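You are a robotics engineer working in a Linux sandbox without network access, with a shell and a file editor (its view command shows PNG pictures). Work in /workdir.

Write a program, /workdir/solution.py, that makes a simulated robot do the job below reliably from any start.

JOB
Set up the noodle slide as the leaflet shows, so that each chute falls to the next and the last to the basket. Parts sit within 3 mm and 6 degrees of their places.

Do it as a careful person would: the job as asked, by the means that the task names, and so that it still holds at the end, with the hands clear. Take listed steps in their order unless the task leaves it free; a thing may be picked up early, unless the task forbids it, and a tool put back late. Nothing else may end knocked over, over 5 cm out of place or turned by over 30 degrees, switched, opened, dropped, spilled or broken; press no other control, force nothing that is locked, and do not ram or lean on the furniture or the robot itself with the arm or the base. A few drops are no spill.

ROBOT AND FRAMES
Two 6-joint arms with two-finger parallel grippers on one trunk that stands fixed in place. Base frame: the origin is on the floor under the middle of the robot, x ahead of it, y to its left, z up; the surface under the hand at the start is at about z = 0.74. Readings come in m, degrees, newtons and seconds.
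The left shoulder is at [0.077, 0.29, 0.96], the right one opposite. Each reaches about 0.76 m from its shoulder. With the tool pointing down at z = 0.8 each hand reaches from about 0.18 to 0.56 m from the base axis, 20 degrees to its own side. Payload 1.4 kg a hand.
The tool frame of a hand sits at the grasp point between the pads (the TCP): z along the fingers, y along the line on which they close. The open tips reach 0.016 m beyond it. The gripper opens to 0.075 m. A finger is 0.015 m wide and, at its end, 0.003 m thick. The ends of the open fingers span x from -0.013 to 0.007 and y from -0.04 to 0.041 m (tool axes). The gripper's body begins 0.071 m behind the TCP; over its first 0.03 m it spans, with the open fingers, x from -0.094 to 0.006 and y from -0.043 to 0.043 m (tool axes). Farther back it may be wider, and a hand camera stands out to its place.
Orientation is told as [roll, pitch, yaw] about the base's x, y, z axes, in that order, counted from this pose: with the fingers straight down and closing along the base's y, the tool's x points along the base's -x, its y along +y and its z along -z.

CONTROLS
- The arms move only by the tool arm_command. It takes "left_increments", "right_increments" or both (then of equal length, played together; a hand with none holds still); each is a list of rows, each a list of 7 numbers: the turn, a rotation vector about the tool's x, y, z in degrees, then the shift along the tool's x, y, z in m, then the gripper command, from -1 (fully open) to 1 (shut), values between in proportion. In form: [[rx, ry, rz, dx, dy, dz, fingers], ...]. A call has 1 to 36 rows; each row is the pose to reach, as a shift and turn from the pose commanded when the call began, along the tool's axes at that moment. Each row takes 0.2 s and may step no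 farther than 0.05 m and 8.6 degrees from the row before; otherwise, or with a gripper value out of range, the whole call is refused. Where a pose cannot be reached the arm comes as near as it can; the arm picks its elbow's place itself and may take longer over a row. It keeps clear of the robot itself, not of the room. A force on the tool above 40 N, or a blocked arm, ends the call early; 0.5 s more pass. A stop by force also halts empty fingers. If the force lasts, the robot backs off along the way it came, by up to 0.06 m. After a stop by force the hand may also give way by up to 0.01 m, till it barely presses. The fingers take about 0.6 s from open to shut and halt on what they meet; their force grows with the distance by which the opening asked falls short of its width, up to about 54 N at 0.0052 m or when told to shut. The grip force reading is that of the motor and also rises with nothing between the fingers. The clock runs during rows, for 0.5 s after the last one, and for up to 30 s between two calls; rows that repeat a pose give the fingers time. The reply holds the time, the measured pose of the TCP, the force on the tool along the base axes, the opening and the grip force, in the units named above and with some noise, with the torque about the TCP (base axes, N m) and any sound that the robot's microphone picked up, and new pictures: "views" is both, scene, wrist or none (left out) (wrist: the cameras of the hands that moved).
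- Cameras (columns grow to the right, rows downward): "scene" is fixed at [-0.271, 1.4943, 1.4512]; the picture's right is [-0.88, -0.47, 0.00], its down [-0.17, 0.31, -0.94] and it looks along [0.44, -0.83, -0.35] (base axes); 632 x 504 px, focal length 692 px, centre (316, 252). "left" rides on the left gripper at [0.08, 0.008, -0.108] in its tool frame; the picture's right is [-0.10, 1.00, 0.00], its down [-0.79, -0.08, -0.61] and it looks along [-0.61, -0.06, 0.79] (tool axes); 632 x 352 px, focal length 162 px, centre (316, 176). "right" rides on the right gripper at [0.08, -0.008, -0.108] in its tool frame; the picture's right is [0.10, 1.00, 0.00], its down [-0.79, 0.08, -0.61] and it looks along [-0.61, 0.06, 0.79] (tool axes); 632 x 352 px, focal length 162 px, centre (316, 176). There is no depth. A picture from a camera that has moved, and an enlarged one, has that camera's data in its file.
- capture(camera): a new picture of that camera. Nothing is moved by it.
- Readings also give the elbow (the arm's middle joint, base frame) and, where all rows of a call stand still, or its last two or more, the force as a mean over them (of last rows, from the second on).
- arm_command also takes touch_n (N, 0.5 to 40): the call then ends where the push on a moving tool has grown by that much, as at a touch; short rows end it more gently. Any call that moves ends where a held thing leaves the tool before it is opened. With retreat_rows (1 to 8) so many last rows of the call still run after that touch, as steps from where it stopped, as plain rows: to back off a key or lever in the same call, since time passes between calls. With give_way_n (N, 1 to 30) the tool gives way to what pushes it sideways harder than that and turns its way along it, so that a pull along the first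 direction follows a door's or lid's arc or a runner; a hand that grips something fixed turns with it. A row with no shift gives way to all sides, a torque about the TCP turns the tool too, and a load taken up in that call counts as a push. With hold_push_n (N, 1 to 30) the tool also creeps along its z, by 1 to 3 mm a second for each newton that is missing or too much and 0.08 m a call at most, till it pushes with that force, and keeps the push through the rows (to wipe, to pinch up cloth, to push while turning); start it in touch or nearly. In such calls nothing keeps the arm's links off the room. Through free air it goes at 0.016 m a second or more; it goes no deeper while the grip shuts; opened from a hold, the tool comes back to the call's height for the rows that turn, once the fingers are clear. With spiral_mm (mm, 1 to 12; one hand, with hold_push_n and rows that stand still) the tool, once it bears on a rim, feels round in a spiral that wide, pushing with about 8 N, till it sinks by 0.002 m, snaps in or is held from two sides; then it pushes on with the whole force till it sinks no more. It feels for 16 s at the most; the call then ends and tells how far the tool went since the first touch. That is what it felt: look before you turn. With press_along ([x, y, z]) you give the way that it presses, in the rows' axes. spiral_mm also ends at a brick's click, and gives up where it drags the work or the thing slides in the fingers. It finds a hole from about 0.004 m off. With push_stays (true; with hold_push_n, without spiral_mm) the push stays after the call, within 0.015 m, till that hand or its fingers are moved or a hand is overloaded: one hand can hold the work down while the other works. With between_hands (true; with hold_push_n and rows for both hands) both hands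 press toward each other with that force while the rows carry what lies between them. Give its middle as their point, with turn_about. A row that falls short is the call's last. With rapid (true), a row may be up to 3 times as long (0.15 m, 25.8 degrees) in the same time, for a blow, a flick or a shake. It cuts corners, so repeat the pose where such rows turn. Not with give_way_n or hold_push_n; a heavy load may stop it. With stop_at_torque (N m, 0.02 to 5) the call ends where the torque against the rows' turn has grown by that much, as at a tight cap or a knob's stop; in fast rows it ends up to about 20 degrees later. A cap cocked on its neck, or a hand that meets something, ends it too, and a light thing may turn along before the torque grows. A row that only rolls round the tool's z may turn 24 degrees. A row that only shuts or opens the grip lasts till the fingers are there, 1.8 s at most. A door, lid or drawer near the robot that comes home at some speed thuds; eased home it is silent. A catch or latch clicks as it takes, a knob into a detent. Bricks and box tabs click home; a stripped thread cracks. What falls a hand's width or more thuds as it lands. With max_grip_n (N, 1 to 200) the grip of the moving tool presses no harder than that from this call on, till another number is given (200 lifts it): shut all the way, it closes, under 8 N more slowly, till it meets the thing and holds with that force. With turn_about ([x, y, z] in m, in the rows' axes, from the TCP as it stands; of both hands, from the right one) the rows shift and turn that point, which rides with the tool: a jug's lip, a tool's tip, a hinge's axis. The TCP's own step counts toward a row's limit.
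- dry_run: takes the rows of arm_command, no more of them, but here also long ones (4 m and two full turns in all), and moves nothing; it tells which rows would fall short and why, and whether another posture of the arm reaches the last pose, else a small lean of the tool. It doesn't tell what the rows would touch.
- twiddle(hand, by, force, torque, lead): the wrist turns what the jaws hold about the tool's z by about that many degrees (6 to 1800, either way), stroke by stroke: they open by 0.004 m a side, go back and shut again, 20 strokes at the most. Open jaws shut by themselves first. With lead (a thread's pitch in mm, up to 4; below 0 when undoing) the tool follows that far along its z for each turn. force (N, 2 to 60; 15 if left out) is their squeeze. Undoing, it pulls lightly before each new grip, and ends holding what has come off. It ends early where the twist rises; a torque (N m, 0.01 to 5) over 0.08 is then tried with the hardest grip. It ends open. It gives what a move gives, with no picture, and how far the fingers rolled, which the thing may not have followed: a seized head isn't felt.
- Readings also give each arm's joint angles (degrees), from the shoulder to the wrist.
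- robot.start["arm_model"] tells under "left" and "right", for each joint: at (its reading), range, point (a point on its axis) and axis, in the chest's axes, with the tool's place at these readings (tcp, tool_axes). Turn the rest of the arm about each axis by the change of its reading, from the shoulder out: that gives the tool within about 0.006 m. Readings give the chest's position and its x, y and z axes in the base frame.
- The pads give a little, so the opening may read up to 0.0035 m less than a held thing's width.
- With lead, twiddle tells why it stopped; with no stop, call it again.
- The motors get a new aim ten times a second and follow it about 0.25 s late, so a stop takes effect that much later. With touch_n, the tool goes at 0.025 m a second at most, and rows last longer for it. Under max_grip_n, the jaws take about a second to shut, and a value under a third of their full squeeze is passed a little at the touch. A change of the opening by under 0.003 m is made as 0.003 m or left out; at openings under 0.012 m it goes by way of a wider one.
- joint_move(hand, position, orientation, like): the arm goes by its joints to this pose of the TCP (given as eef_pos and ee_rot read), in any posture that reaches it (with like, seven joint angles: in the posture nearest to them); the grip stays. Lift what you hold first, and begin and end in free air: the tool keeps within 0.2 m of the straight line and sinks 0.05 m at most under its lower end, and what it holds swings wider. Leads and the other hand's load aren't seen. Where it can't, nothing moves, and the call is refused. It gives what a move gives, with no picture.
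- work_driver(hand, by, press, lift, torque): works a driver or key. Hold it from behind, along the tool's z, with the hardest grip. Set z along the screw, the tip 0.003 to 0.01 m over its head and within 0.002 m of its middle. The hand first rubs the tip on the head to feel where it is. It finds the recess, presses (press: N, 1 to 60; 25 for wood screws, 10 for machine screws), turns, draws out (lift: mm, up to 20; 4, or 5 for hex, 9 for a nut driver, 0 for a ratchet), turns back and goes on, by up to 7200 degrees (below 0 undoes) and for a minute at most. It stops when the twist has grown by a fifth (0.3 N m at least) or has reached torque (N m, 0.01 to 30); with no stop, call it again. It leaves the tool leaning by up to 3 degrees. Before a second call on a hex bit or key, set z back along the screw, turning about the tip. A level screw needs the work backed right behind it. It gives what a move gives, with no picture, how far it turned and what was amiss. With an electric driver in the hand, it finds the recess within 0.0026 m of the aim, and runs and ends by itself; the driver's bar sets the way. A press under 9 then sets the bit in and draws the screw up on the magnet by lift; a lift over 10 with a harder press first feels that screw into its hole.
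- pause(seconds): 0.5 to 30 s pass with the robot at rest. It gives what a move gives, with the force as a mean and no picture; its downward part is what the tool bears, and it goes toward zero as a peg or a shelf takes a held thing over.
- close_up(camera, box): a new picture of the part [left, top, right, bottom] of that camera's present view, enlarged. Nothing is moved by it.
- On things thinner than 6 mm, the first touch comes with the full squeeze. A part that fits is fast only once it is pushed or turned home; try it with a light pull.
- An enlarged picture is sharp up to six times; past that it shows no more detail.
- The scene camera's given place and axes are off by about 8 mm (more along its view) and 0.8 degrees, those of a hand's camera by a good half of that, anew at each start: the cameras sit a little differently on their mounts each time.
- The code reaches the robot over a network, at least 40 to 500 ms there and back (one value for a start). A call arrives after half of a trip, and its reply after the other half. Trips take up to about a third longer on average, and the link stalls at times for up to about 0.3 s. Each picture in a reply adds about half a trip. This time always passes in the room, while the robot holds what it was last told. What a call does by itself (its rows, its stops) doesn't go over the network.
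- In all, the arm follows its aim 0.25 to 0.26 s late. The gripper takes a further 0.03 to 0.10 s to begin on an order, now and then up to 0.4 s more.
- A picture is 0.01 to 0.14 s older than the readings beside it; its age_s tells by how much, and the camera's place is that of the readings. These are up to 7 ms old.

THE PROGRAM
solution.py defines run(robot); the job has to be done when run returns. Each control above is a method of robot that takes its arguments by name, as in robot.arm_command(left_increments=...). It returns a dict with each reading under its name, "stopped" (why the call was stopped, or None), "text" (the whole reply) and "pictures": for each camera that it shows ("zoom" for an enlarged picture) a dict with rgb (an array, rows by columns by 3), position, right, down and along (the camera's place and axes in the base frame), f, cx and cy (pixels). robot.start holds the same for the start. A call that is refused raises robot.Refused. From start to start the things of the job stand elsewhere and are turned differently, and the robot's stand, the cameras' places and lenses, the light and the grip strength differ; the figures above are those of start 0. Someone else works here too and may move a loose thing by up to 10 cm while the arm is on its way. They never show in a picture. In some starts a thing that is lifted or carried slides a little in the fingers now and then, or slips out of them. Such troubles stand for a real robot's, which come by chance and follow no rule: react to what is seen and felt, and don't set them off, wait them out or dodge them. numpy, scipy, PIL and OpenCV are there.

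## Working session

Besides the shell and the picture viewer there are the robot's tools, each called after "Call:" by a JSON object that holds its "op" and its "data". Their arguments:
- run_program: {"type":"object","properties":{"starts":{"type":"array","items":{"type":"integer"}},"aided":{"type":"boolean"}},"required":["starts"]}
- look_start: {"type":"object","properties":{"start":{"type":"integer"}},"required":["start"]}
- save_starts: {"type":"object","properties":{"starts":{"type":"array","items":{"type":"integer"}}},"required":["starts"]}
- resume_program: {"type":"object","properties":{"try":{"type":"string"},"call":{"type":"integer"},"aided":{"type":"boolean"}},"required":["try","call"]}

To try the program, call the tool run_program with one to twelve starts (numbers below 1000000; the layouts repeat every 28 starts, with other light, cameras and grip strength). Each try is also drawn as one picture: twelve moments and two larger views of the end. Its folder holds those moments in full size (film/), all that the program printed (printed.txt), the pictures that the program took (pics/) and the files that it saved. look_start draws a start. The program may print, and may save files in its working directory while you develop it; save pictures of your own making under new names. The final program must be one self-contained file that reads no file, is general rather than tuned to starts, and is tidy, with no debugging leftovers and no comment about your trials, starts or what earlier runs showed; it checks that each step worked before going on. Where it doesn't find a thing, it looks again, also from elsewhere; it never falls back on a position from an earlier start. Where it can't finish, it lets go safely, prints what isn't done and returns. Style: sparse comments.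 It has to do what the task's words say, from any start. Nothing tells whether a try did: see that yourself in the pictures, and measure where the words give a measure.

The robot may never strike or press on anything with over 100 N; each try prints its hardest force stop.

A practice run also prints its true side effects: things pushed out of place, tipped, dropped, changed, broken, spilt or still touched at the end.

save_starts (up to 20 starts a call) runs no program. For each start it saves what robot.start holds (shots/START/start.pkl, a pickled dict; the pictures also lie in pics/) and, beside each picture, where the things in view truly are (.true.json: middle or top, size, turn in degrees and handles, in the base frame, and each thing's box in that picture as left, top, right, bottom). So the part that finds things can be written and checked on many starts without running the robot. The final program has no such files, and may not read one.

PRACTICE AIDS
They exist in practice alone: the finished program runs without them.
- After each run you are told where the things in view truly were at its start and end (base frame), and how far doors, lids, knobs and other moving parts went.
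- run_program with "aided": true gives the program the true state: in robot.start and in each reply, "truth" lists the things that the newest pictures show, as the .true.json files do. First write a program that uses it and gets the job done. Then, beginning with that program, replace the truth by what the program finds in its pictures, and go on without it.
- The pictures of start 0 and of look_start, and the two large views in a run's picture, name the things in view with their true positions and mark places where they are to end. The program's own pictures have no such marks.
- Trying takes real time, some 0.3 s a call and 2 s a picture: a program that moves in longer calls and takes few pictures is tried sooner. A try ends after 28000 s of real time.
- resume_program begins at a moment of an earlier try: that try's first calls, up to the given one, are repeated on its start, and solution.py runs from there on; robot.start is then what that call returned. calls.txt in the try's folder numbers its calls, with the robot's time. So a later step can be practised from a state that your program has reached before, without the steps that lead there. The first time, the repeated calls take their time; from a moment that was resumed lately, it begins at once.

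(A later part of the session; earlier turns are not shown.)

View /workdir/tmp/a.png

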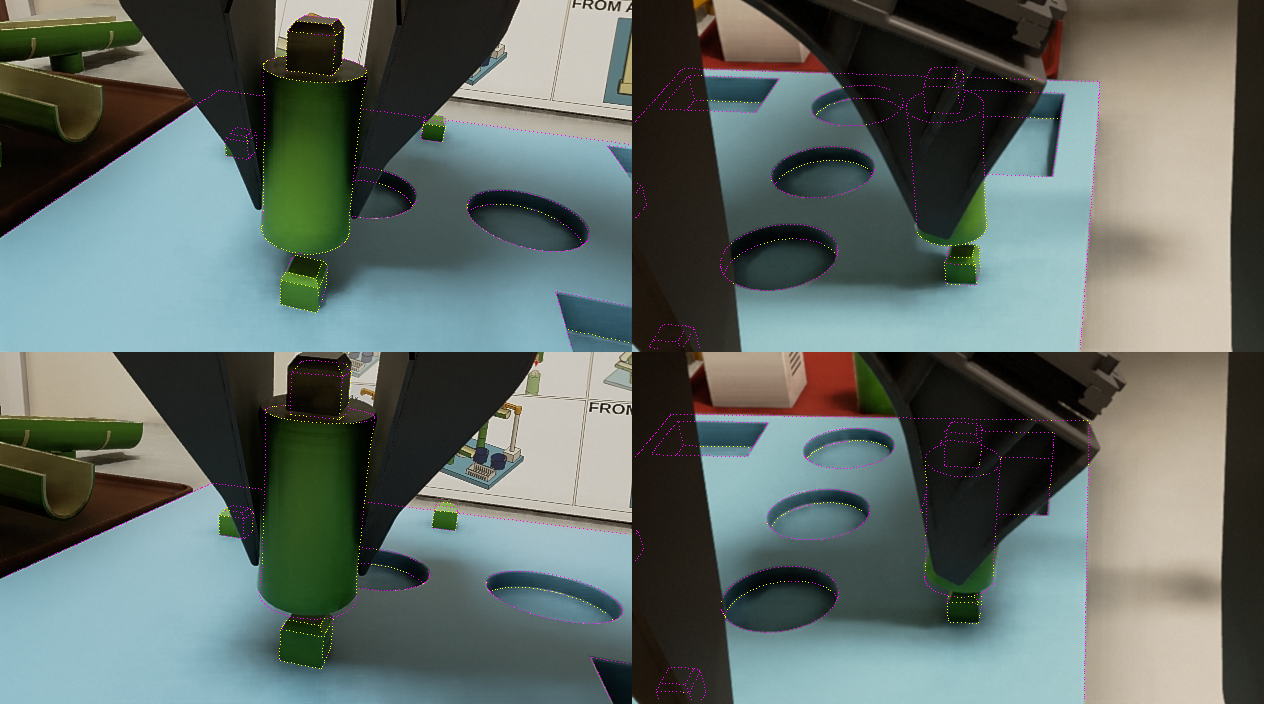

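View /workdir/tmp/b.png

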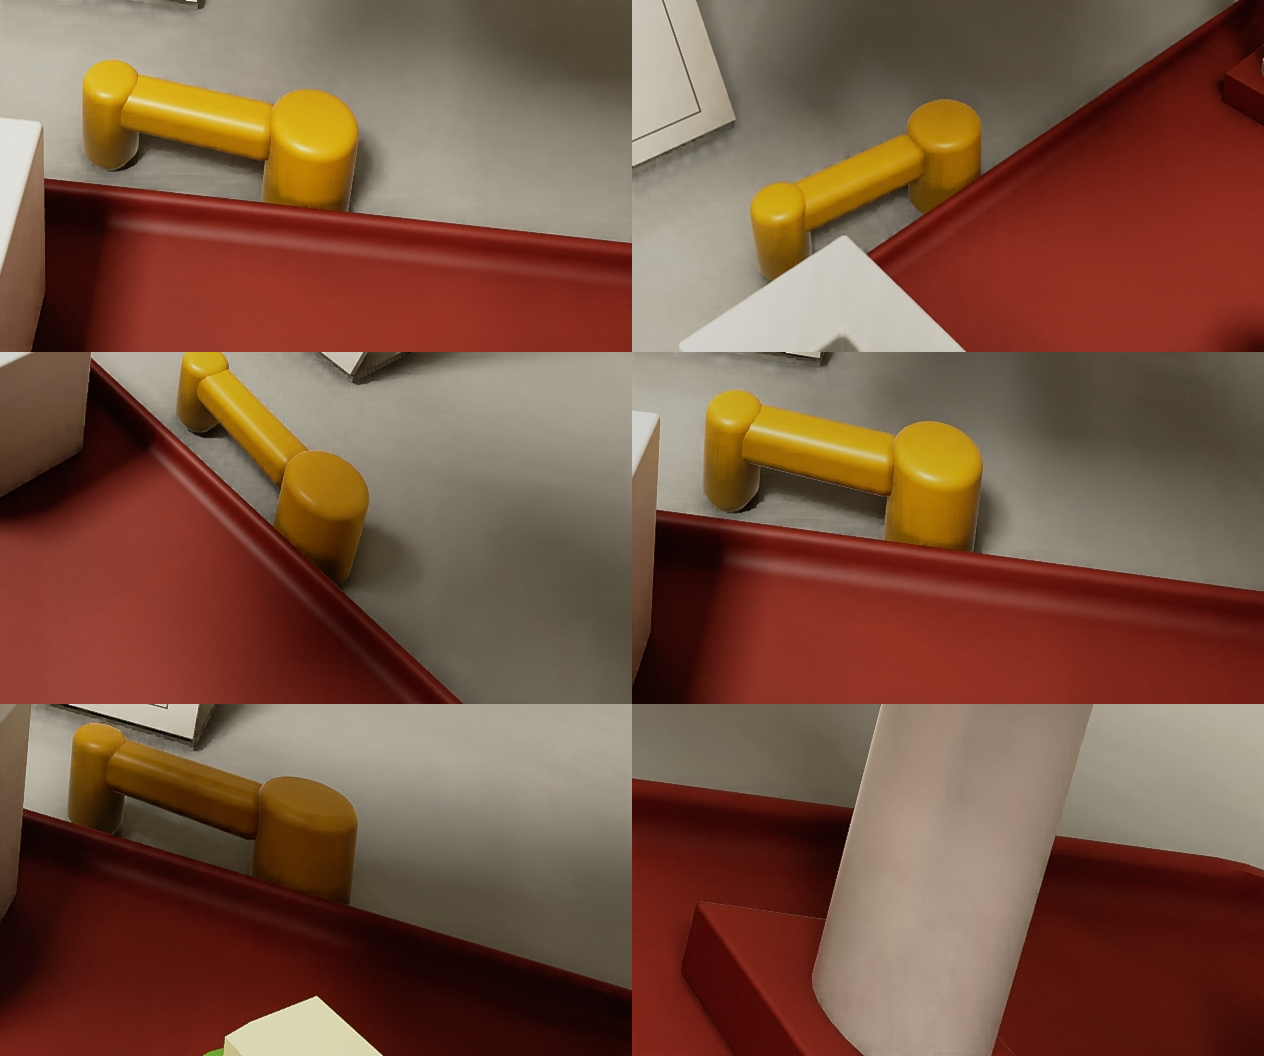

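```bash
cd /workdir && ls && wc -l src/*.py tmp/*.py && cat mk.sh
```

```text
mk.sh
pics
runs
shots
solution.py
src
start0
tmp
  137 src/arm.py
   43 src/colour.py
  210 src/fit.py
  155 src/kin.py
   38 src/parts.py
   85 src/shape.py
   30 src/x1.py
   23 src/x2.py
   21 src/x3.py
   48 src/x4.py
   56 src/x5.py
   20 src/x6.py
   32 src/x_basic.py
   80 src/xs.py
   12 tmp/a3.py
   20 tmp/cal1.py
   12 tmp/chk.py
   41 tmp/col.py
   48 tmp/fing.py
   61 tmp/geo1.py
   24 tmp/geo2.py
    7 tmp/geo3.py
   47 tmp/geo4.py
   34 tmp/geo5.py
   11 tmp/m1.py
   10 tmp/mont.py
    8 tmp/q.py
   48 tmp/shp.py
   30 tmp/util.py
    9 tmp/v1.py
   17 tmp/v2.py
   11 tmp/v3.py
    6 tmp/v4.py
   10 tmp/v5.py
 1444 total
#!/bin/sh
cd /workdir/src; for n in "$@"; do cat $n.py; done > ../solution.py
```

```bash
cd /workdir && cat src/kin.py src/shape.py src/colour.py
```

```text
import math
import time

import cv2
import numpy as np
from scipy import ndimage, optimize, spatial
from scipy.spatial.transform import Rotation

# ---------------------------------------------------------------- geometry

rad, deg = math.radians, math.degrees
EX, EY, EZ = np.eye(3)
TOOL_DOWN = np.diag([-1.0, 1.0, -1.0])


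def rot(v):
    return cv2.Rodrigues(np.asarray(v, float))[0]


def rotvec(R):
    return Rotation.from_matrix(R[:3, :3]).as_rotvec()


def pose(R=None, p=(0, 0, 0)):
    T = np.eye(4)
    if R is not None:
        T[:3, :3] = R
    T[:3, 3] = p
    return T


def shift(x=0.0, y=0.0, z=0.0):
    return pose(None, (x, y, z))


def upright(x, y, z, yaw=0.0):
    return pose(rot(EZ * yaw), (x, y, z))


def inv(T):
    R = T[:3, :3].T
    return pose(R, -R @ T[:3, 3])


def apply(T, P):
    return np.asarray(P, float) @ T[:3, :3].T + T[:3, 3]


def unit(v):
    v = np.asarray(v, float)
    return v / np.maximum(np.linalg.norm(v, axis=-1, keepdims=True), 1e-12)


def norm(v):
    return float(np.linalg.norm(v))


def wrap(a, period=2 * math.pi):
    return (a + period / 2) % period - period / 2


def yaw_of(T):
    return math.atan2(T[1, 0], T[0, 0])


def tilt_of(T):
    return math.acos(np.clip(T[2, 2], -1, 1))


def moved(T, d):
    return pose(T[:3, :3], T[:3, 3] + d)


def blend(A, B, s):
    R = rot(s * rotvec(B[:3, :3] @ A[:3, :3].T)) @ A[:3, :3]
    return pose(R, A[:3, 3] + s * (B[:3, 3] - A[:3, 3]))


def apart(A, B):
    return norm(A[:3, 3] - B[:3, 3]), norm(rotvec(B[:3, :3] @ A[:3, :3].T))


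def hand_axes(heading, lean, side_lean=0.0):
    """Fingers down, leant forward by `lean`, forward being `heading`."""
    return rot(EZ * heading) @ rot(EX * side_lean) @ rot(-EY * lean) @ TOOL_DOWN


# -------------------------------------------------------------- kinematics

class Chain:
    """One arm. Angles in radians; zero is upper arm upright, forearm and tool level."""
    UPPER, FORE, FORE_BEND = 0.264, math.hypot(0.245, 0.06), math.atan2(0.245, 0.06)
    LINK, TOOL, OFFSET, SHOULDER = 0.074, 0.1663, 0.044, 0.02
    LOW = np.radians([-148, -88, -70, -88, -88, -118])
    HIGH = np.radians([148, 118, 85, 88, 88, 118])
    AXES = np.array([EZ, EY, EY, EY, -EZ, EX])
    POINTS = np.array([[0, 0, 0], [0.02, 0, 0], [0.02, 0, 0.264], [0.265, 0, 0.324],
                       [0.339, 0, 0.324], [0.339, 0, 0.324]])
    HOME = pose(np.array([[0, 0, 1.0], [0, 1, 0], [-1, 0, 0]]), (0.5053, 0, 0.28))

    def __init__(self, side):
        self.sign = 1 if side == 'left' else -1
        self.root = np.array([0.06, 0.3 * self.sign, 0.96])

    def from_reading(self, angles):
        a = np.radians(np.array(angles, float)[[0, 1, 3, 4, 5, 6]] - [0, 0, 90, 0, 90, 0])
        return a * [-self.sign, 1, 1, 1, -self.sign, -self.sign]

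    def to_reading(self, q):
        a = np.degrees(q * np.array([-self.sign, 1, 1, 1, -self.sign, -self.sign]))
        return np.insert(a + [0, 0, 90, 0, 90, 0], 2, 0.0).tolist()

    def frames(self, q):
        T, out = shift(*self.root), []
        for a, p, t in zip(self.AXES, self.POINTS, q):
            R = rot(a * t)
            T = T @ pose(R, p - R @ p)
            out.append(T)
        return out

    def fk(self, q):
        return self.frames(q)[-1] @ self.HOME

    def jacobian(self, q):
        F = self.frames(q)
        tcp = (F[-1] @ self.HOME)[:3, 3]
        J = np.zeros((6, 6))
        for i, T in enumerate(F):
            a = T[:3, :3] @ self.AXES[i]
            J[:3, i], J[3:, i] = np.cross(a, tcp - apply(T, self.POINTS[i])), a
        return J

    def ik(self, T):
        """Joint angles for a tool pose, or None beyond the arm's length."""
        x, z = T[:3, 0], T[:3, 2]
        w = T[:3, 3] - self.TOOL * z - self.OFFSET * x - self.root
        q1 = math.atan2(w[1], w[0])
        c, s = math.cos(q1), math.sin(q1)
        zr, zn = c * z[0] + s * z[1], c * z[1] - s * z[0]
        q5 = -math.asin(max(-1.0, min(1.0, zn)))
        pitch = math.atan2(-z[2], zr)
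        r = math.hypot(w[0], w[1]) - self.SHOULDER - self.LINK * math.cos(pitch)
        h = w[2] + self.LINK * math.sin(pitch)
        k = (r * r + h * h - self.UPPER ** 2 - self.FORE ** 2) / (2 * self.UPPER * self.FORE)
        if abs(k) > 1:
            return None
        bend = math.acos(k)
        q2 = math.atan2(r, h) - math.atan2(self.FORE * math.sin(bend), self.UPPER + self.FORE * k)
        q3 = bend - self.FORE_BEND
        up = np.array([c * math.sin(pitch), s * math.sin(pitch), math.cos(pitch)])
        q6 = math.atan2(float(T[:3, 1] @ up), float(-x @ up))
        return np.array([q1, q2, q3, wrap(pitch - q2 - q3), q5, q6])

    def margin(self, q):
        return -1.0 if q is None else float(np.minimum(q - self.LOW, self.HIGH - q).min())


# ------------------------------------------------------------------ shapes

OTHER, GREEN, CREAM, WHITE, BLUE, NAVY, YELLOW, RED, BROWN, BLACK = range(10)


class Shape:
    """Triangles, which hide things, and edges, which are sought in pictures."""

    def __init__(self, *lofts):
        self.tris, self.paint, self.ends, self.normals, self.inward, self.sides = (
            np.concatenate(column) for column in zip(*lofts))
        bend = (self.normals[:, 0] * self.normals[:, 1]).sum(1)
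        self.crease = (bend < math.cos(rad(28))) | (self.sides[:, 0] != self.sides[:, 1])
        points = self.tris.reshape(-1, 3)
        self.low, self.high = points.min(0), points.max(0)
        self.middle, self.radius = (self.low + self.high) / 2, norm(self.high - self.low) / 2


def loft(rings, paint, ghost=()):
    """Skin over rings (mm). Ghost bands only lend their direction to the edges."""
    A = np.asarray(rings, float) / 1000
    B = np.roll(A, -1, 1)
    bands, n = len(A) - 1, A.shape[1]
    paint = np.asarray(paint)
    paint = np.broadcast_to(paint[:, None] if paint.ndim == 1 else paint, (bands, n))
    normal = unit(np.cross(B[1:] - A[:-1], A[1:] - B[:-1]))
    centre = (A[:-1] + B[:-1] + A[1:] + B[1:]) / 4
    real = np.array([k not in ghost for k in range(bands)])
    tris = np.concatenate([np.stack([A[:-1], B[:-1], B[1:]], 2)[real],
                           np.stack([A[:-1], B[1:], A[1:]], 2)[real]]).reshape(-1, 3, 3)
    tri_paint = np.concatenate([paint[real]] * 2).ravel()
    solid = np.linalg.norm(np.cross(tris[:, 1] - tris[:, 0], tris[:, 2] - tris[:, 0]), axis=1) > 1e-10

    def pairs(F):
        F = F.reshape(bands, n, -1)
        both = [np.stack([F[:-1], F[1:]], 2), np.stack([np.roll(F, 1, 1), F], 2)[real]]
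        return np.concatenate(both).reshape(-1, 2, F.shape[-1])

    ends = np.concatenate([np.stack([A[1:-1], B[1:-1]], 2), np.stack([A[:-1], A[1:]], 2)[real]]).reshape(-1, 2, 3)
    along = unit(ends[:, 1] - ends[:, 0])[:, None]
    inward = pairs(centre) - ends[:, :1]
    inward = unit(inward - along * (inward * along).sum(2, keepdims=True))
    keep = np.linalg.norm(ends[:, 1] - ends[:, 0], axis=1) > 1e-5
    return tris[solid], tri_paint[solid], ends[keep], pairs(normal)[keep], inward[keep], pairs(paint)[keep, :, 0]


def turned(profile, paint, at=(0, 0), ghost=(), n=32):
    a = np.arange(n) * 2 * math.pi / n
    return loft([np.c_[at[0] + r * np.cos(a), at[1] + r * np.sin(a), np.full(n, z)] for r, z in profile], paint, ghost)


def squared(profile, paint, at=(0, 0), ghost=()):
    corners = ((1, -1), (1, 1), (-1, 1), (-1, -1))
    return loft([[(at[0] + i * x, at[1] + j * y, z) for i, j in corners] for x, y, z in profile], paint, ghost)


def peg(half, bevel, foot, top, paint, around, at=(0, 0)):
    tip, neck = half - bevel[0], top - bevel[1]
    profile = [(half + 1, half + 1, foot), (half, half, foot), (half, half, neck), (tip, tip, top), (0, 0, top)]
    return squared(profile, [around] + [paint] * 3, at, ghost=[0])


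def pierced(outer, holes, z, paint):
    """A level face (mm) with convex holes."""
    points = np.concatenate([outer] + holes)
    tris = points[spatial.Delaunay(points).simplices]
    for hole in holes:
        tris = tris[spatial.Delaunay(hole).find_simplex(tris.mean(1)) < 0]
    tris = np.concatenate([tris, np.full((len(tris), 3, 1), z)], 2) / 1000
    none = np.zeros((0, 2, 3))
    return tris, np.full(len(tris), paint), none, none, none, np.zeros((0, 2), int)


def cast(origin, rays, tris):
    """Nearest triangle along each ray: its distance in ray lengths, and its index."""
    a, b, c = (tris[:, i] - origin for i in range(3))
    planes = np.stack([np.cross(a, b), np.cross(b, c), np.cross(c, a)])
    volume = (planes[0] * c).sum(1)
    u, v, w = rays.astype(np.float32) @ (planes * np.where(volume < 0, -1, 1)[:, None]).transpose(0, 2, 1).astype(np.float32)
    inside = (u >= 0) & (v >= 0) & (w >= 0) & (np.abs(volume) > 1e-13)
    reach = np.where(inside, np.abs(volume).astype(np.float32) / np.maximum(u + v + w, 1e-20), np.inf)
    nearest = reach.argmin(1)
    return reach[np.arange(len(rays)), nearest], nearest


# ----------------------------------------------------------------- colours

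def ramp(x, zero, one):
    return np.clip((x - zero) / (one - zero), 0, 1)


def chroma(rgb):
    level = np.log(np.asarray(rgb, np.float32) + 8)
    return level[..., ::2] - level[..., 1:2]


def grey_of(rgb):
    """The camera's colour cast, from the pale things in a whole picture."""
    c = chroma(rgb[::3, ::3]).reshape(-1, 2)
    pale = (np.abs(c).max(1) < 0.25) & (rgb[::3, ::3].mean(2).ravel() > 110)
    if pale.sum() < 200:
        return np.array([0.02, -0.06], np.float32)
    c = c[pale]
    return np.median(c[c[:, 1] > np.percentile(c[:, 1], 50)], 0)


def likeness(rgb, grey):
    """How much each colour looks like each paint, from 0 to 1; the paint is the last axis."""
    c = chroma(rgb) - grey
    hue, depth = np.degrees(np.arctan2(c[..., 1], c[..., 0])), np.hypot(c[..., 0], c[..., 1])
    light = np.asarray(rgb, np.float32).mean(-1)

    def near(middle, half, soft=8):
        return ramp(np.abs(wrap(hue - middle, 360)), half + soft, half)

    out = np.zeros(hue.shape + (10,), np.float32)
    out[..., GREEN] = near(-118, 21, 6) * ramp(depth, 0.15, 0.35)
    out[..., CREAM] = near(-80, 17) * ramp(depth, 0.03, 0.10) * ramp(depth, 1.1, 0.8) * ramp(light, 25, 50)
    out[..., WHITE] = np.maximum(ramp(depth, 0.2, 0.1), near(-30, 28) * ramp(depth, 0.42, 0.3)) * ramp(light, 45, 85)
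    out[..., BLUE] = near(168, 26) * ramp(depth, 0.05, 0.14) * ramp(light, 8, 20)
    out[..., NAVY] = near(72, 60) * ramp(depth, 0.12, 0.3)
    out[..., YELLOW] = near(-74, 12) * ramp(depth, 0.65, 0.95) * ramp(light, 25, 50)
    out[..., RED] = near(-12, 11) * ramp(depth, 0.35, 0.6)
    out[..., BROWN] = near(-42, 12) * ramp(depth, 0.2, 0.35) * ramp(light, 150, 110)
    out[..., BLACK] = ramp(depth, 0.4, 0.25) * ramp(light, 125, 85)
    return out
```

```bash
cd /workdir && cat src/fit.py src/parts.py src/arm.py
```

```text
# ------------------------------------------------- fitting shapes to pictures

def spread(metres, degrees):
    """Covariance of a pose, along and about its own axes."""
    return np.diag(np.r_[np.broadcast_to(metres, 3), np.radians(np.broadcast_to(degrees, 3))] ** 2)


def nudge(T, d):
    return T @ pose(rot(d[3:]), d[:3])


def offset(A, B):
    D = inv(A) @ B
    return np.r_[D[:3, 3], rotvec(D)]


def carried(D):
    """Maps a small motion of a frame to that of a frame fixed to it at D."""
    R, (x, y, z) = D[:3, :3].T, D[:3, 3]
    return np.block([[R, R @ np.array([[0, z, -y], [-z, 0, x], [y, -x, 0]])], [np.zeros((3, 3)), R]])


class Body:
    """A pose with its doubt (None: taken as known), maybe riding on another body."""

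    def __init__(self, T, doubt=None, shape=None, parent=None):
        self.T, self.doubt, self.shape, self.parent = T, doubt, shape, parent
        self.match, self.seen = 0.0, 0

    def place(self):
        return self.T if self.parent is None else self.parent.place() @ self.T

    def chain(self):
        return [self] + (self.parent.chain() if self.parent else [])


class View:
    """A picture taken by a camera, which is a body."""

    def __init__(self, picture, camera, grey=None):
        self.rgb, self.camera = picture['rgb'], camera
        self.grey = grey_of(self.rgb) if grey is None else grey
        self.f, self.centre = picture['f'], np.array([picture['cx'], picture['cy']]) - 0.5
        self.size = np.array(self.rgb.shape[1::-1])
        self.smooth = cv2.GaussianBlur(self.rgb.astype(np.float32), (0, 0), 0.7)

    def pixels(self, X):
        return self.centre + self.f * X[..., :2] / np.maximum(X[..., 2:], 1e-3)

    def project(self, P):
        return self.pixels(apply(inv(self.camera.place()), P))

    def rays(self, pixels):
        d = (np.asarray(pixels, float) - self.centre) / self.f
        return np.concatenate([d, np.ones(d.shape[:-1] + (1,))], -1)

    def on_level(self, pixels, z):
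        T = self.camera.place()
        d = self.rays(pixels) @ T[:3, :3].T
        return T[:3, 3] + d * ((z - T[2, 3]) / np.minimum(d[..., 2:], -1e-6))

    def inside(self, pixels, border=0):
        return ((pixels >= border) & (pixels <= self.size - 1 - border)).all(-1)

    def trace(self, rays, bodies):
        """Depth, paint and body number of what each ray meets first."""
        depth, paint, which = np.full(len(rays), np.inf), np.zeros(len(rays), int), np.full(len(rays), -1)
        camera = self.camera.place()
        for k, body in enumerate(bodies):
            D = inv(body.place()) @ camera
            local = rays @ D[:3, :3].T
            step = 1 / np.where(np.abs(local) < 1e-9, 1e-9, local)
            a, b = (body.shape.low - D[:3, 3]) * step, (body.shape.high - D[:3, 3]) * step
            near = np.flatnonzero(np.maximum(np.minimum(a, b).max(1), 0) <= np.maximum(a, b).min(1))
            for i in np.array_split(near, len(near) // 4000 + 1) if len(near) else ():
                d, tri = cast(D[:3, 3], local[i], body.shape.tris)
                wins = d < depth[i]
                depth[i[wins]], paint[i[wins]], which[i[wins]] = d[wins], body.shape.paint[tri[wins]], k
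        return depth, paint, which


class Outline:
    """Points on a body's visible edges in a view, and the picture's edges near them."""

    def __init__(self, view, body, bodies, spacing=4.0):
        self.view, self.body = view, body
        shape, D = body.shape, inv(view.camera.place()) @ body.place()
        facing = (shape.normals * (inv(D)[:3, 3] - shape.ends[:, :1])).sum(2) > 0
        rim = facing[:, 0] != facing[:, 1]
        edges = np.flatnonzero(rim | facing.all(1) & shape.crease)
        ends = apply(D, shape.ends[edges])
        length = np.linalg.norm(ends[:, 1] - ends[:, 0], axis=1) * view.f / np.maximum(ends[..., 2].min(1), 0.08)
        count = np.ceil(length / spacing).astype(int)
        e = np.repeat(edges, count)
        s = (np.arange(len(e)) - np.repeat(np.cumsum(count) - count, count) + 0.5) / np.repeat(count, count)
        along = shape.ends[e, 1] - shape.ends[e, 0]
        P = shape.ends[e, 0] + s[:, None] * along
        X = apply(D, P)
        p = view.pixels(X)
        tangent = view.pixels(apply(D, P + 1e-4 * unit(along))) - p
        normal = unit(tangent)[:, ::-1] * [1, -1]
        face = np.where(facing[e, 0], 0, 1)
        into = view.pixels(apply(D, P + 1e-4 * shape.inward[e, face])) - p
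        normal *= np.where((normal * into).sum(1) > 0, -1, 1)[:, None]
        cell = np.c_[np.floor(p / (0.7 * spacing)), np.round(1.3 * normal)]
        keep = np.flatnonzero((X[:, 2] > 0.03) & view.inside(p, 3))
        if len(keep):
            depth = view.trace(view.rays(p[keep]), bodies)[0]
            keep = keep[depth > X[keep, 2] - 0.0008]
            keep = keep[np.unique(cell[keep], axis=0, return_index=True)[1]]
        faint = ~rim[e] & (shape.sides[e, 0] == shape.sides[e, 1])
        if len(keep):
            i, j = keep[spatial.cKDTree(p[keep]).query_pairs(4.5, output_type='ndarray')].T
            gap = np.abs(((p[i] - p[j]) * normal[i]).sum(1))
            crowded = (np.abs((normal[i] * normal[j]).sum(1)) > 0.9) & (gap > 0.6) & (gap < 3.2)
            keep = keep[~(faint[keep] & np.isin(keep, np.r_[i[crowded], j[crowded]]))]
        self.P, self.p, self.normal, self.rim = P[keep], p[keep], normal[keep], rim[e[keep]]
        beside = np.concatenate([self.p - 2 * self.normal, self.p + 2 * self.normal])
        self.inner, self.outer = view.trace(view.rays(beside), bodies)[1].reshape(2, -1)

    def __len__(self):
        return len(self.P)

    def search(self, reach):
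        """The likeliest edges on each normal: where they lie, and how well they suit."""
        t = np.arange(-reach - 3, reach + 4, dtype=np.float32)
        line = self.p[:, None] + t[:, None] * self.normal[:, None]
        side = self.normal[:, None, ::-1] * [1, -1]
        colour = sum(cv2.remap(self.view.smooth, (line + k * side).astype(np.float32), None, cv2.INTER_LINEAR,
                               borderMode=cv2.BORDER_REPLICATE) for k in (-1.5, 0, 1.5)) / 3
        slope = np.linalg.norm(colour[:, 3:-1] - colour[:, 1:-3], axis=2) / 2
        before, at, after = slope[:, :-2], slope[:, 1:-1], slope[:, 2:]
        contrast = at / (2.5 + 0.03 * colour[:, 3:-3].mean(2))
        suits = np.where((at > before) & (at >= after), contrast ** 3 / (1 + contrast ** 3), 0)
        suits *= self.paint_suits(colour) * self.view.inside(line[:, 3:-3], 2)
        where = t[3:-3] + 0.5 * (before - after) / np.minimum(before - 2 * at + after, -1e-6)
        best = np.argsort(-suits, axis=1)[:, :5]
        self.where, self.suits = np.take_along_axis(where, best, 1), np.take_along_axis(suits, best, 1)

    def paint_suits(self, colour):
        like, rows = likeness(colour, self.view.grey), np.arange(len(colour))
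        inner, outer = self.inner[:, None], self.outer[:, None]
        shade = 0.6 * ramp(colour.max(2), 75, 45)
        within = np.maximum(np.where(inner == OTHER, 0.5, like[rows, 1:-5, self.inner]), shade[:, 1:-5])
        foreign = 1 - like[rows, 5:-1, self.inner] * np.where(np.isin(inner, (WHITE, CREAM, BLACK)), 0.5, 1)
        beyond = np.where(outer == OTHER, foreign, like[rows, 5:-1, self.outer])
        return (0.05 + 0.95 * within) * (0.25 + 0.75 * np.maximum(beyond, shade[:, 5:-1]))

    def linearise(self):
        """How far each point has moved along its normal, and the derivative by the body's pose."""
        D = inv(self.view.camera.place()) @ self.body.place()
        X = apply(D, self.P)
        z = np.maximum(X[:, 2:], 1e-2)
        g = np.c_[self.normal, -(self.normal * X[:, :2] / z).sum(1)] * self.view.f / z @ D[:3, :3]
        return ((self.view.pixels(X) - self.p) * self.normal).sum(1), np.c_[g, np.cross(self.P, g)]

    def jacobian(self, J, free):
        out = np.zeros((len(J), 6 * len(free)))
        place = self.body.place()
        for sign, chain in ((1, self.body.chain()), (-1, self.view.camera.chain())):
            for link in chain:
                if link in free:
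                    k = 6 * free.index(link)
                    out[:, k:k + 6] += sign * J @ carried(inv(link.place()) @ place)
        return out

    def pull(self, now, width):
        """Weight of each point, and the way to the edge that it most likely belongs to."""
        gap = self.where - now[:, None]
        w = self.suits * np.exp(-0.5 * (gap / np.reshape(width, (-1, 1))) ** 2)
        total = w.sum(1)
        return total / (total + 0.15), (w * gap).sum(1) / (total + 1e-9)


def fit(views, bodies, sought, reaches=(24, 8, 4), rounds=6):
    """Moves all doubtful bodies and cameras till the sought bodies' edges suit the views."""
    free = []
    for body in [v.camera for v in views] + list(sought):
        free += [b for b in body.chain() if b.doubt is not None and b not in free]
    prior, blocks = [b.T for b in free], [slice(6 * k, 6 * k + 6) for k in range(len(free))]
    stiffness = np.zeros((6 * len(free),) * 2)
    for body, k in zip(free, blocks):
        stiffness[k, k] = np.linalg.inv(body.doubt)
    doubt = np.linalg.inv(stiffness)
    for stage, reach in enumerate(reaches):
        outlines = [o for o in (Outline(v, b, bodies) for v in views for b in sought) if len(o)]
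        for outline in outlines:
            outline.search(reach)
        last = reaches[stage + 1] / 3 if stage + 1 < len(reaches) else 0.8
        for width in np.geomspace(reach / 2, last, rounds):
            H = stiffness.copy()
            b = -stiffness @ np.concatenate([offset(T, body.T) for T, body in zip(prior, free)])
            for outline in outlines:
                now, J = outline.linearise()
                J = outline.jacobian(J, free)
                weight, gap = outline.pull(now, width)
                weight /= (0.5 + 0.3 * width) ** 2 * max(4.0, len(outline) / 40)
                H += J.T @ (J * weight[:, None])
                b += J.T @ (weight * gap)
            doubt = np.linalg.inv(H)
            for body, k in zip(free, blocks):
                body.T = nudge(body.T, doubt[k] @ b)
    for body in sought:
        mine = [o for o in outlines if o.body is body]
        hits = [o.pull(o.linearise()[0], 1.0)[0][o.rim] > 0.5 for o in mine]
        body.seen = sum(len(h) for h in hits)
        body.match = sum(h.sum() for h in hits) / max(body.seen, 1)
    return {body: doubt[k, k] for body, k in zip(free, blocks)}


# --------------------------------------------------------------- the toy (mm)

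TABLE, TRAY, DECK = 0.74, 0.745, 22
PEGS = (-35, -70), (-95, 25), (0, 85)
RECESSES = (-28, 7.5), (42, 7.5), (112, 7.5)
PUMP_POCKET, BASKET_POCKET = (120, 85, 21, 26), (90, -70, 44.25, 29.7)
BEVEL = 1.5, 2.3
RECESS_DEPTH, POCKET_DEPTH, POST_HEIGHT, PEG_HEIGHT = 7.5, 15, 50, 12


def base_shape():
    a = np.arange(24) * math.pi / 12
    circle = np.c_[np.cos(a), np.sin(a)]
    square = np.array([(1, -1), (1, 0), (1, 1), (0, 1), (-1, 1), (-1, 0), (-1, -1), (0, -1)])
    lofts, holes = [squared([(0, 0, 3), (150, 118, 3), (150, 118, DECK), (0, 0, DECK)], BLUE, ghost=[2])], []
    lofts += [peg(6, BEVEL, DECK, DECK + PEG_HEIGHT, GREEN, BLUE, at) for at in PEGS]
    for at in RECESSES:
        floor = DECK - RECESS_DEPTH
        lofts.append(turned([(25, DECK), (24, DECK), (24, floor), (0, floor)], BLUE, at, ghost=[0]))
        holes.append(circle * 24.3 + at)
    for x, y, a, b in PUMP_POCKET, BASKET_POCKET:
        floor = DECK - POCKET_DEPTH
        lofts.append(squared([(a + 1, b + 1, DECK), (a, b, DECK), (a, b, floor), (0, 0, floor)], BLUE, (x, y), [0]))
        holes.append(square * (a, b) + (x, y))
    return Shape(*lofts, pierced(square * (150, 118), holes, DECK, BLUE))


def finger_shape(width):
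    levels = [(-72, -93, 19, 12), (-64, -93, 21, 12), (-48, -59, 19, 8), (-35, -45, 14, 7), (-20, -31, 7.5, 6),
              (-2, -19, 4, 4), (15, -6.5, 2, 2)]
    lofts = []
    for s in 1, -1:
        rings = np.array([[(6, s * width / 2, z), (6, s * (width / 2 + front), z), (x, s * (width / 2 + back), z),
                           (x, s * width / 2, z)][::s] for z, x, front, back in levels])
        lofts.append(loft([np.tile(rings[0].mean(0), (4, 1)), *rings, np.tile(rings[-1].mean(0), (4, 1))], BLACK))
    return Shape(*lofts, squared([(0, 0, -110), (50, 50, -110), (50, 50, -70), (0, 0, -70)], BLACK, (-42, 0)))


# -------------------------------------------------------------------- the arms

def camera_of(picture):
    U, _, V = np.linalg.svd(np.c_[picture['right'], picture['down'], picture['along']])
    return pose(U @ V, picture['position'])


class Arm:
    """Poses and angles are the true ones: the readings with the learnt errors put right."""
    PLAY = np.radians([0.13, 0.35, 0.35, 0.6, 0.55, 0.55])
    OPEN = 0.075

    def __init__(self, robot, side):
        self.robot, self.side, self.chain = robot, side, Chain(side)
        self.errors = np.zeros(12)
        self.note(robot.start)
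        self.aim, self.opening = self.reading, self.OPEN
        self.stated_mount = inv(self.reading) @ camera_of(robot.start['pictures'][side])
        self.lens = robot.start['pictures'][side]
        self.grey = grey_of(self.lens['rgb'])

    def note(self, reply):
        self.reply = reply
        turn = Rotation.from_euler('xyz', reply[self.side + '_ee_rot'], degrees=True).as_matrix()
        self.width, self.force = reply[self.side + '_width'], np.array(reply[self.side + '_ft_force'])
        self.read_angles = self.chain.from_reading(reply[self.side + '_joint angles'])
        self.set_reading(pose(turn @ TOOL_DOWN, reply[self.side + '_eef_pos']))

    def set_reading(self, T):
        q = self.chain.ik(T)
        self.reading, self.read_angles = T, self.read_angles if q is None else q

    @property
    def q(self):
        return self.read_angles + self.errors[:6]

    @property
    def tool(self):
        return self.chain.fk(self.q)

    @property
    def mount(self):
        return nudge(self.stated_mount, self.errors[6:])

    def camera(self, read_angles, errors):
        """Where the camera is, and how that changes with the errors."""
        q = read_angles + errors[:6]
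        tool, mount = self.chain.fk(q), nudge(self.stated_mount, errors[6:])
        J = np.kron(np.eye(2), tool[:3, :3].T) @ self.chain.jacobian(q)
        return tool @ mount, np.c_[carried(mount) @ J, np.eye(6)]

    def send(self, poses, **options):
        """Rows toward poses as they would be read; True unless the call was stopped."""
        fingers = 1 - 2 * min(max(self.opening / self.OPEN, 0), 1)
        steps = [inv(self.aim) @ T for T in poses]
        rows = [[float(v) for v in (*np.degrees(rotvec(D)), *D[:3, 3], fingers)] for D in steps]
        self.note(self.robot.arm_command(**{self.side + '_increments': rows}, **options))
        self.aim = self.reading if self.reply['stopped'] else poses[-1]
        return not self.reply['stopped']

    def follow(self, path, pace=0.03, rest=0, **options):
        """Goes along a path of joint angles, easing in and out."""
        poses = [self.aim]
        for a, b in zip([self.q, *path], path):
            count = int(np.abs(b - a).max() / rad(3)) + 1
            poses += [self.chain.fk(a + (b - a) * (k + 1) / count - self.errors[:6]) for k in range(count)]
        gaps = np.array([apart(a, b) for a, b in zip(poses, poses[1:])])
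        length = np.r_[0, np.cumsum(np.maximum(gaps[:, 0] / pace, gaps[:, 1] / rad(200 * pace)) + 1e-9)]
        count = int(length[-1]) + (3 if length[-1] > 0.7 else 1)
        speed = np.minimum(np.minimum(np.arange(count) + 1, np.arange(count)[::-1] + 1), 3)
        rows = []
        for s in np.interp(np.cumsum(speed) / speed.sum() * length[-1], length, np.arange(len(length))):
            k = min(int(s), len(poses) - 2)
            rows.append(blend(poses[k], poses[k + 1], s - k))
        rows += rows[-1:] * rest
        return all(self.send(rows[k:k + 36], **options) for k in range(0, len(rows), 36))

    def picture(self, points):
        """The part of the camera's view that holds the points."""
        whole = View(self.lens, Body(self.tool @ self.mount), self.grey)
        p = np.clip(whole.project(points), 0, whole.size)
        half = whole.size / 2 * np.clip((np.ptp(p, axis=0) / whole.size).max(), 1 / 6, 1)
        middle = np.clip((p.min(0) + p.max(0)) / 2, half, whole.size - half)
        box = [int(round(v)) for v in (*(middle - half), *(middle + half))]
        self.shot = self.robot.close_up(camera=self.side, box=box)
        picture = self.shot['pictures']['zoom']
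        self.drift = offset(self.reading, camera_of(picture) @ inv(self.stated_mount))
        self.set_reading(camera_of(picture) @ inv(self.stated_mount))
        return picture


class Calibration:
    """Learns the errors of the joints' readings and of the cameras' mounts from sightings of the base."""
    EXPECTED = np.r_[np.radians([2.0] * 6), [0.004] * 3, np.radians([0.5] * 3)]
    LEFT_OVER = spread(0.0008, 0.2)
    FLAT = [0, 1, 5]

    def __init__(self, arms):
        self.arms, self.sightings, self.places = arms, [], []
        self.doubt = np.diag(np.tile(self.EXPECTED ** 2, 2))

    def camera_doubt(self, arm):
        k = 12 * self.arms.index(arm)
        J = arm.camera(arm.read_angles, arm.errors)[1]
        return J @ self.doubt[k:k + 12, k:k + 12] @ J.T + self.LEFT_OVER

    def add(self, arm, seen, doubt, base_moved=False):
        """`seen` is the camera's pose in the base's frame."""
        if base_moved or not self.places:
            T = arm.tool @ arm.mount @ inv(seen)
            self.places.append(upright(T[0, 3], T[1, 3], TABLE, yaw_of(T)))
        self.sightings.append((arm, arm.read_angles, seen, np.linalg.inv(doubt + self.LEFT_OVER), len(self.places) - 1))
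        return self.solve()

    def solve(self):
        for _ in range(3):
            n = 24 + 3 * len(self.places)
            H, b = np.diag(np.r_[np.tile(self.EXPECTED ** -2, 2), np.ones(n - 24)]), np.zeros(n)
            b[:24] = -H[:24, :24] @ np.concatenate([arm.errors for arm in self.arms])
            for arm, angles, seen, weight, place in self.sightings:
                camera, by_errors = arm.camera(angles, arm.errors)
                expected = inv(self.places[place]) @ camera
                J, k = np.zeros((6, n)), 12 * self.arms.index(arm)
                J[:, k:k + 12], J[:, 24 + 3 * place:27 + 3 * place] = by_errors, -carried(expected)[:, self.FLAT]
                r = offset(expected, seen)
                misfit = r @ weight @ r
                weight = weight / (1 + misfit / 40)
                H += J.T @ weight @ J
                b += J.T @ weight @ r
            self.doubt = np.linalg.inv(H)
            step = self.doubt @ b
            for k, arm in enumerate(self.arms):
                arm.errors = arm.errors + step[12 * k:12 * k + 12]
            self.places = [T @ upright(x, y, 0, yaw) for T, (x, y, yaw) in zip(self.places, step[24:].reshape(-1, 3))]
        return misfit
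```

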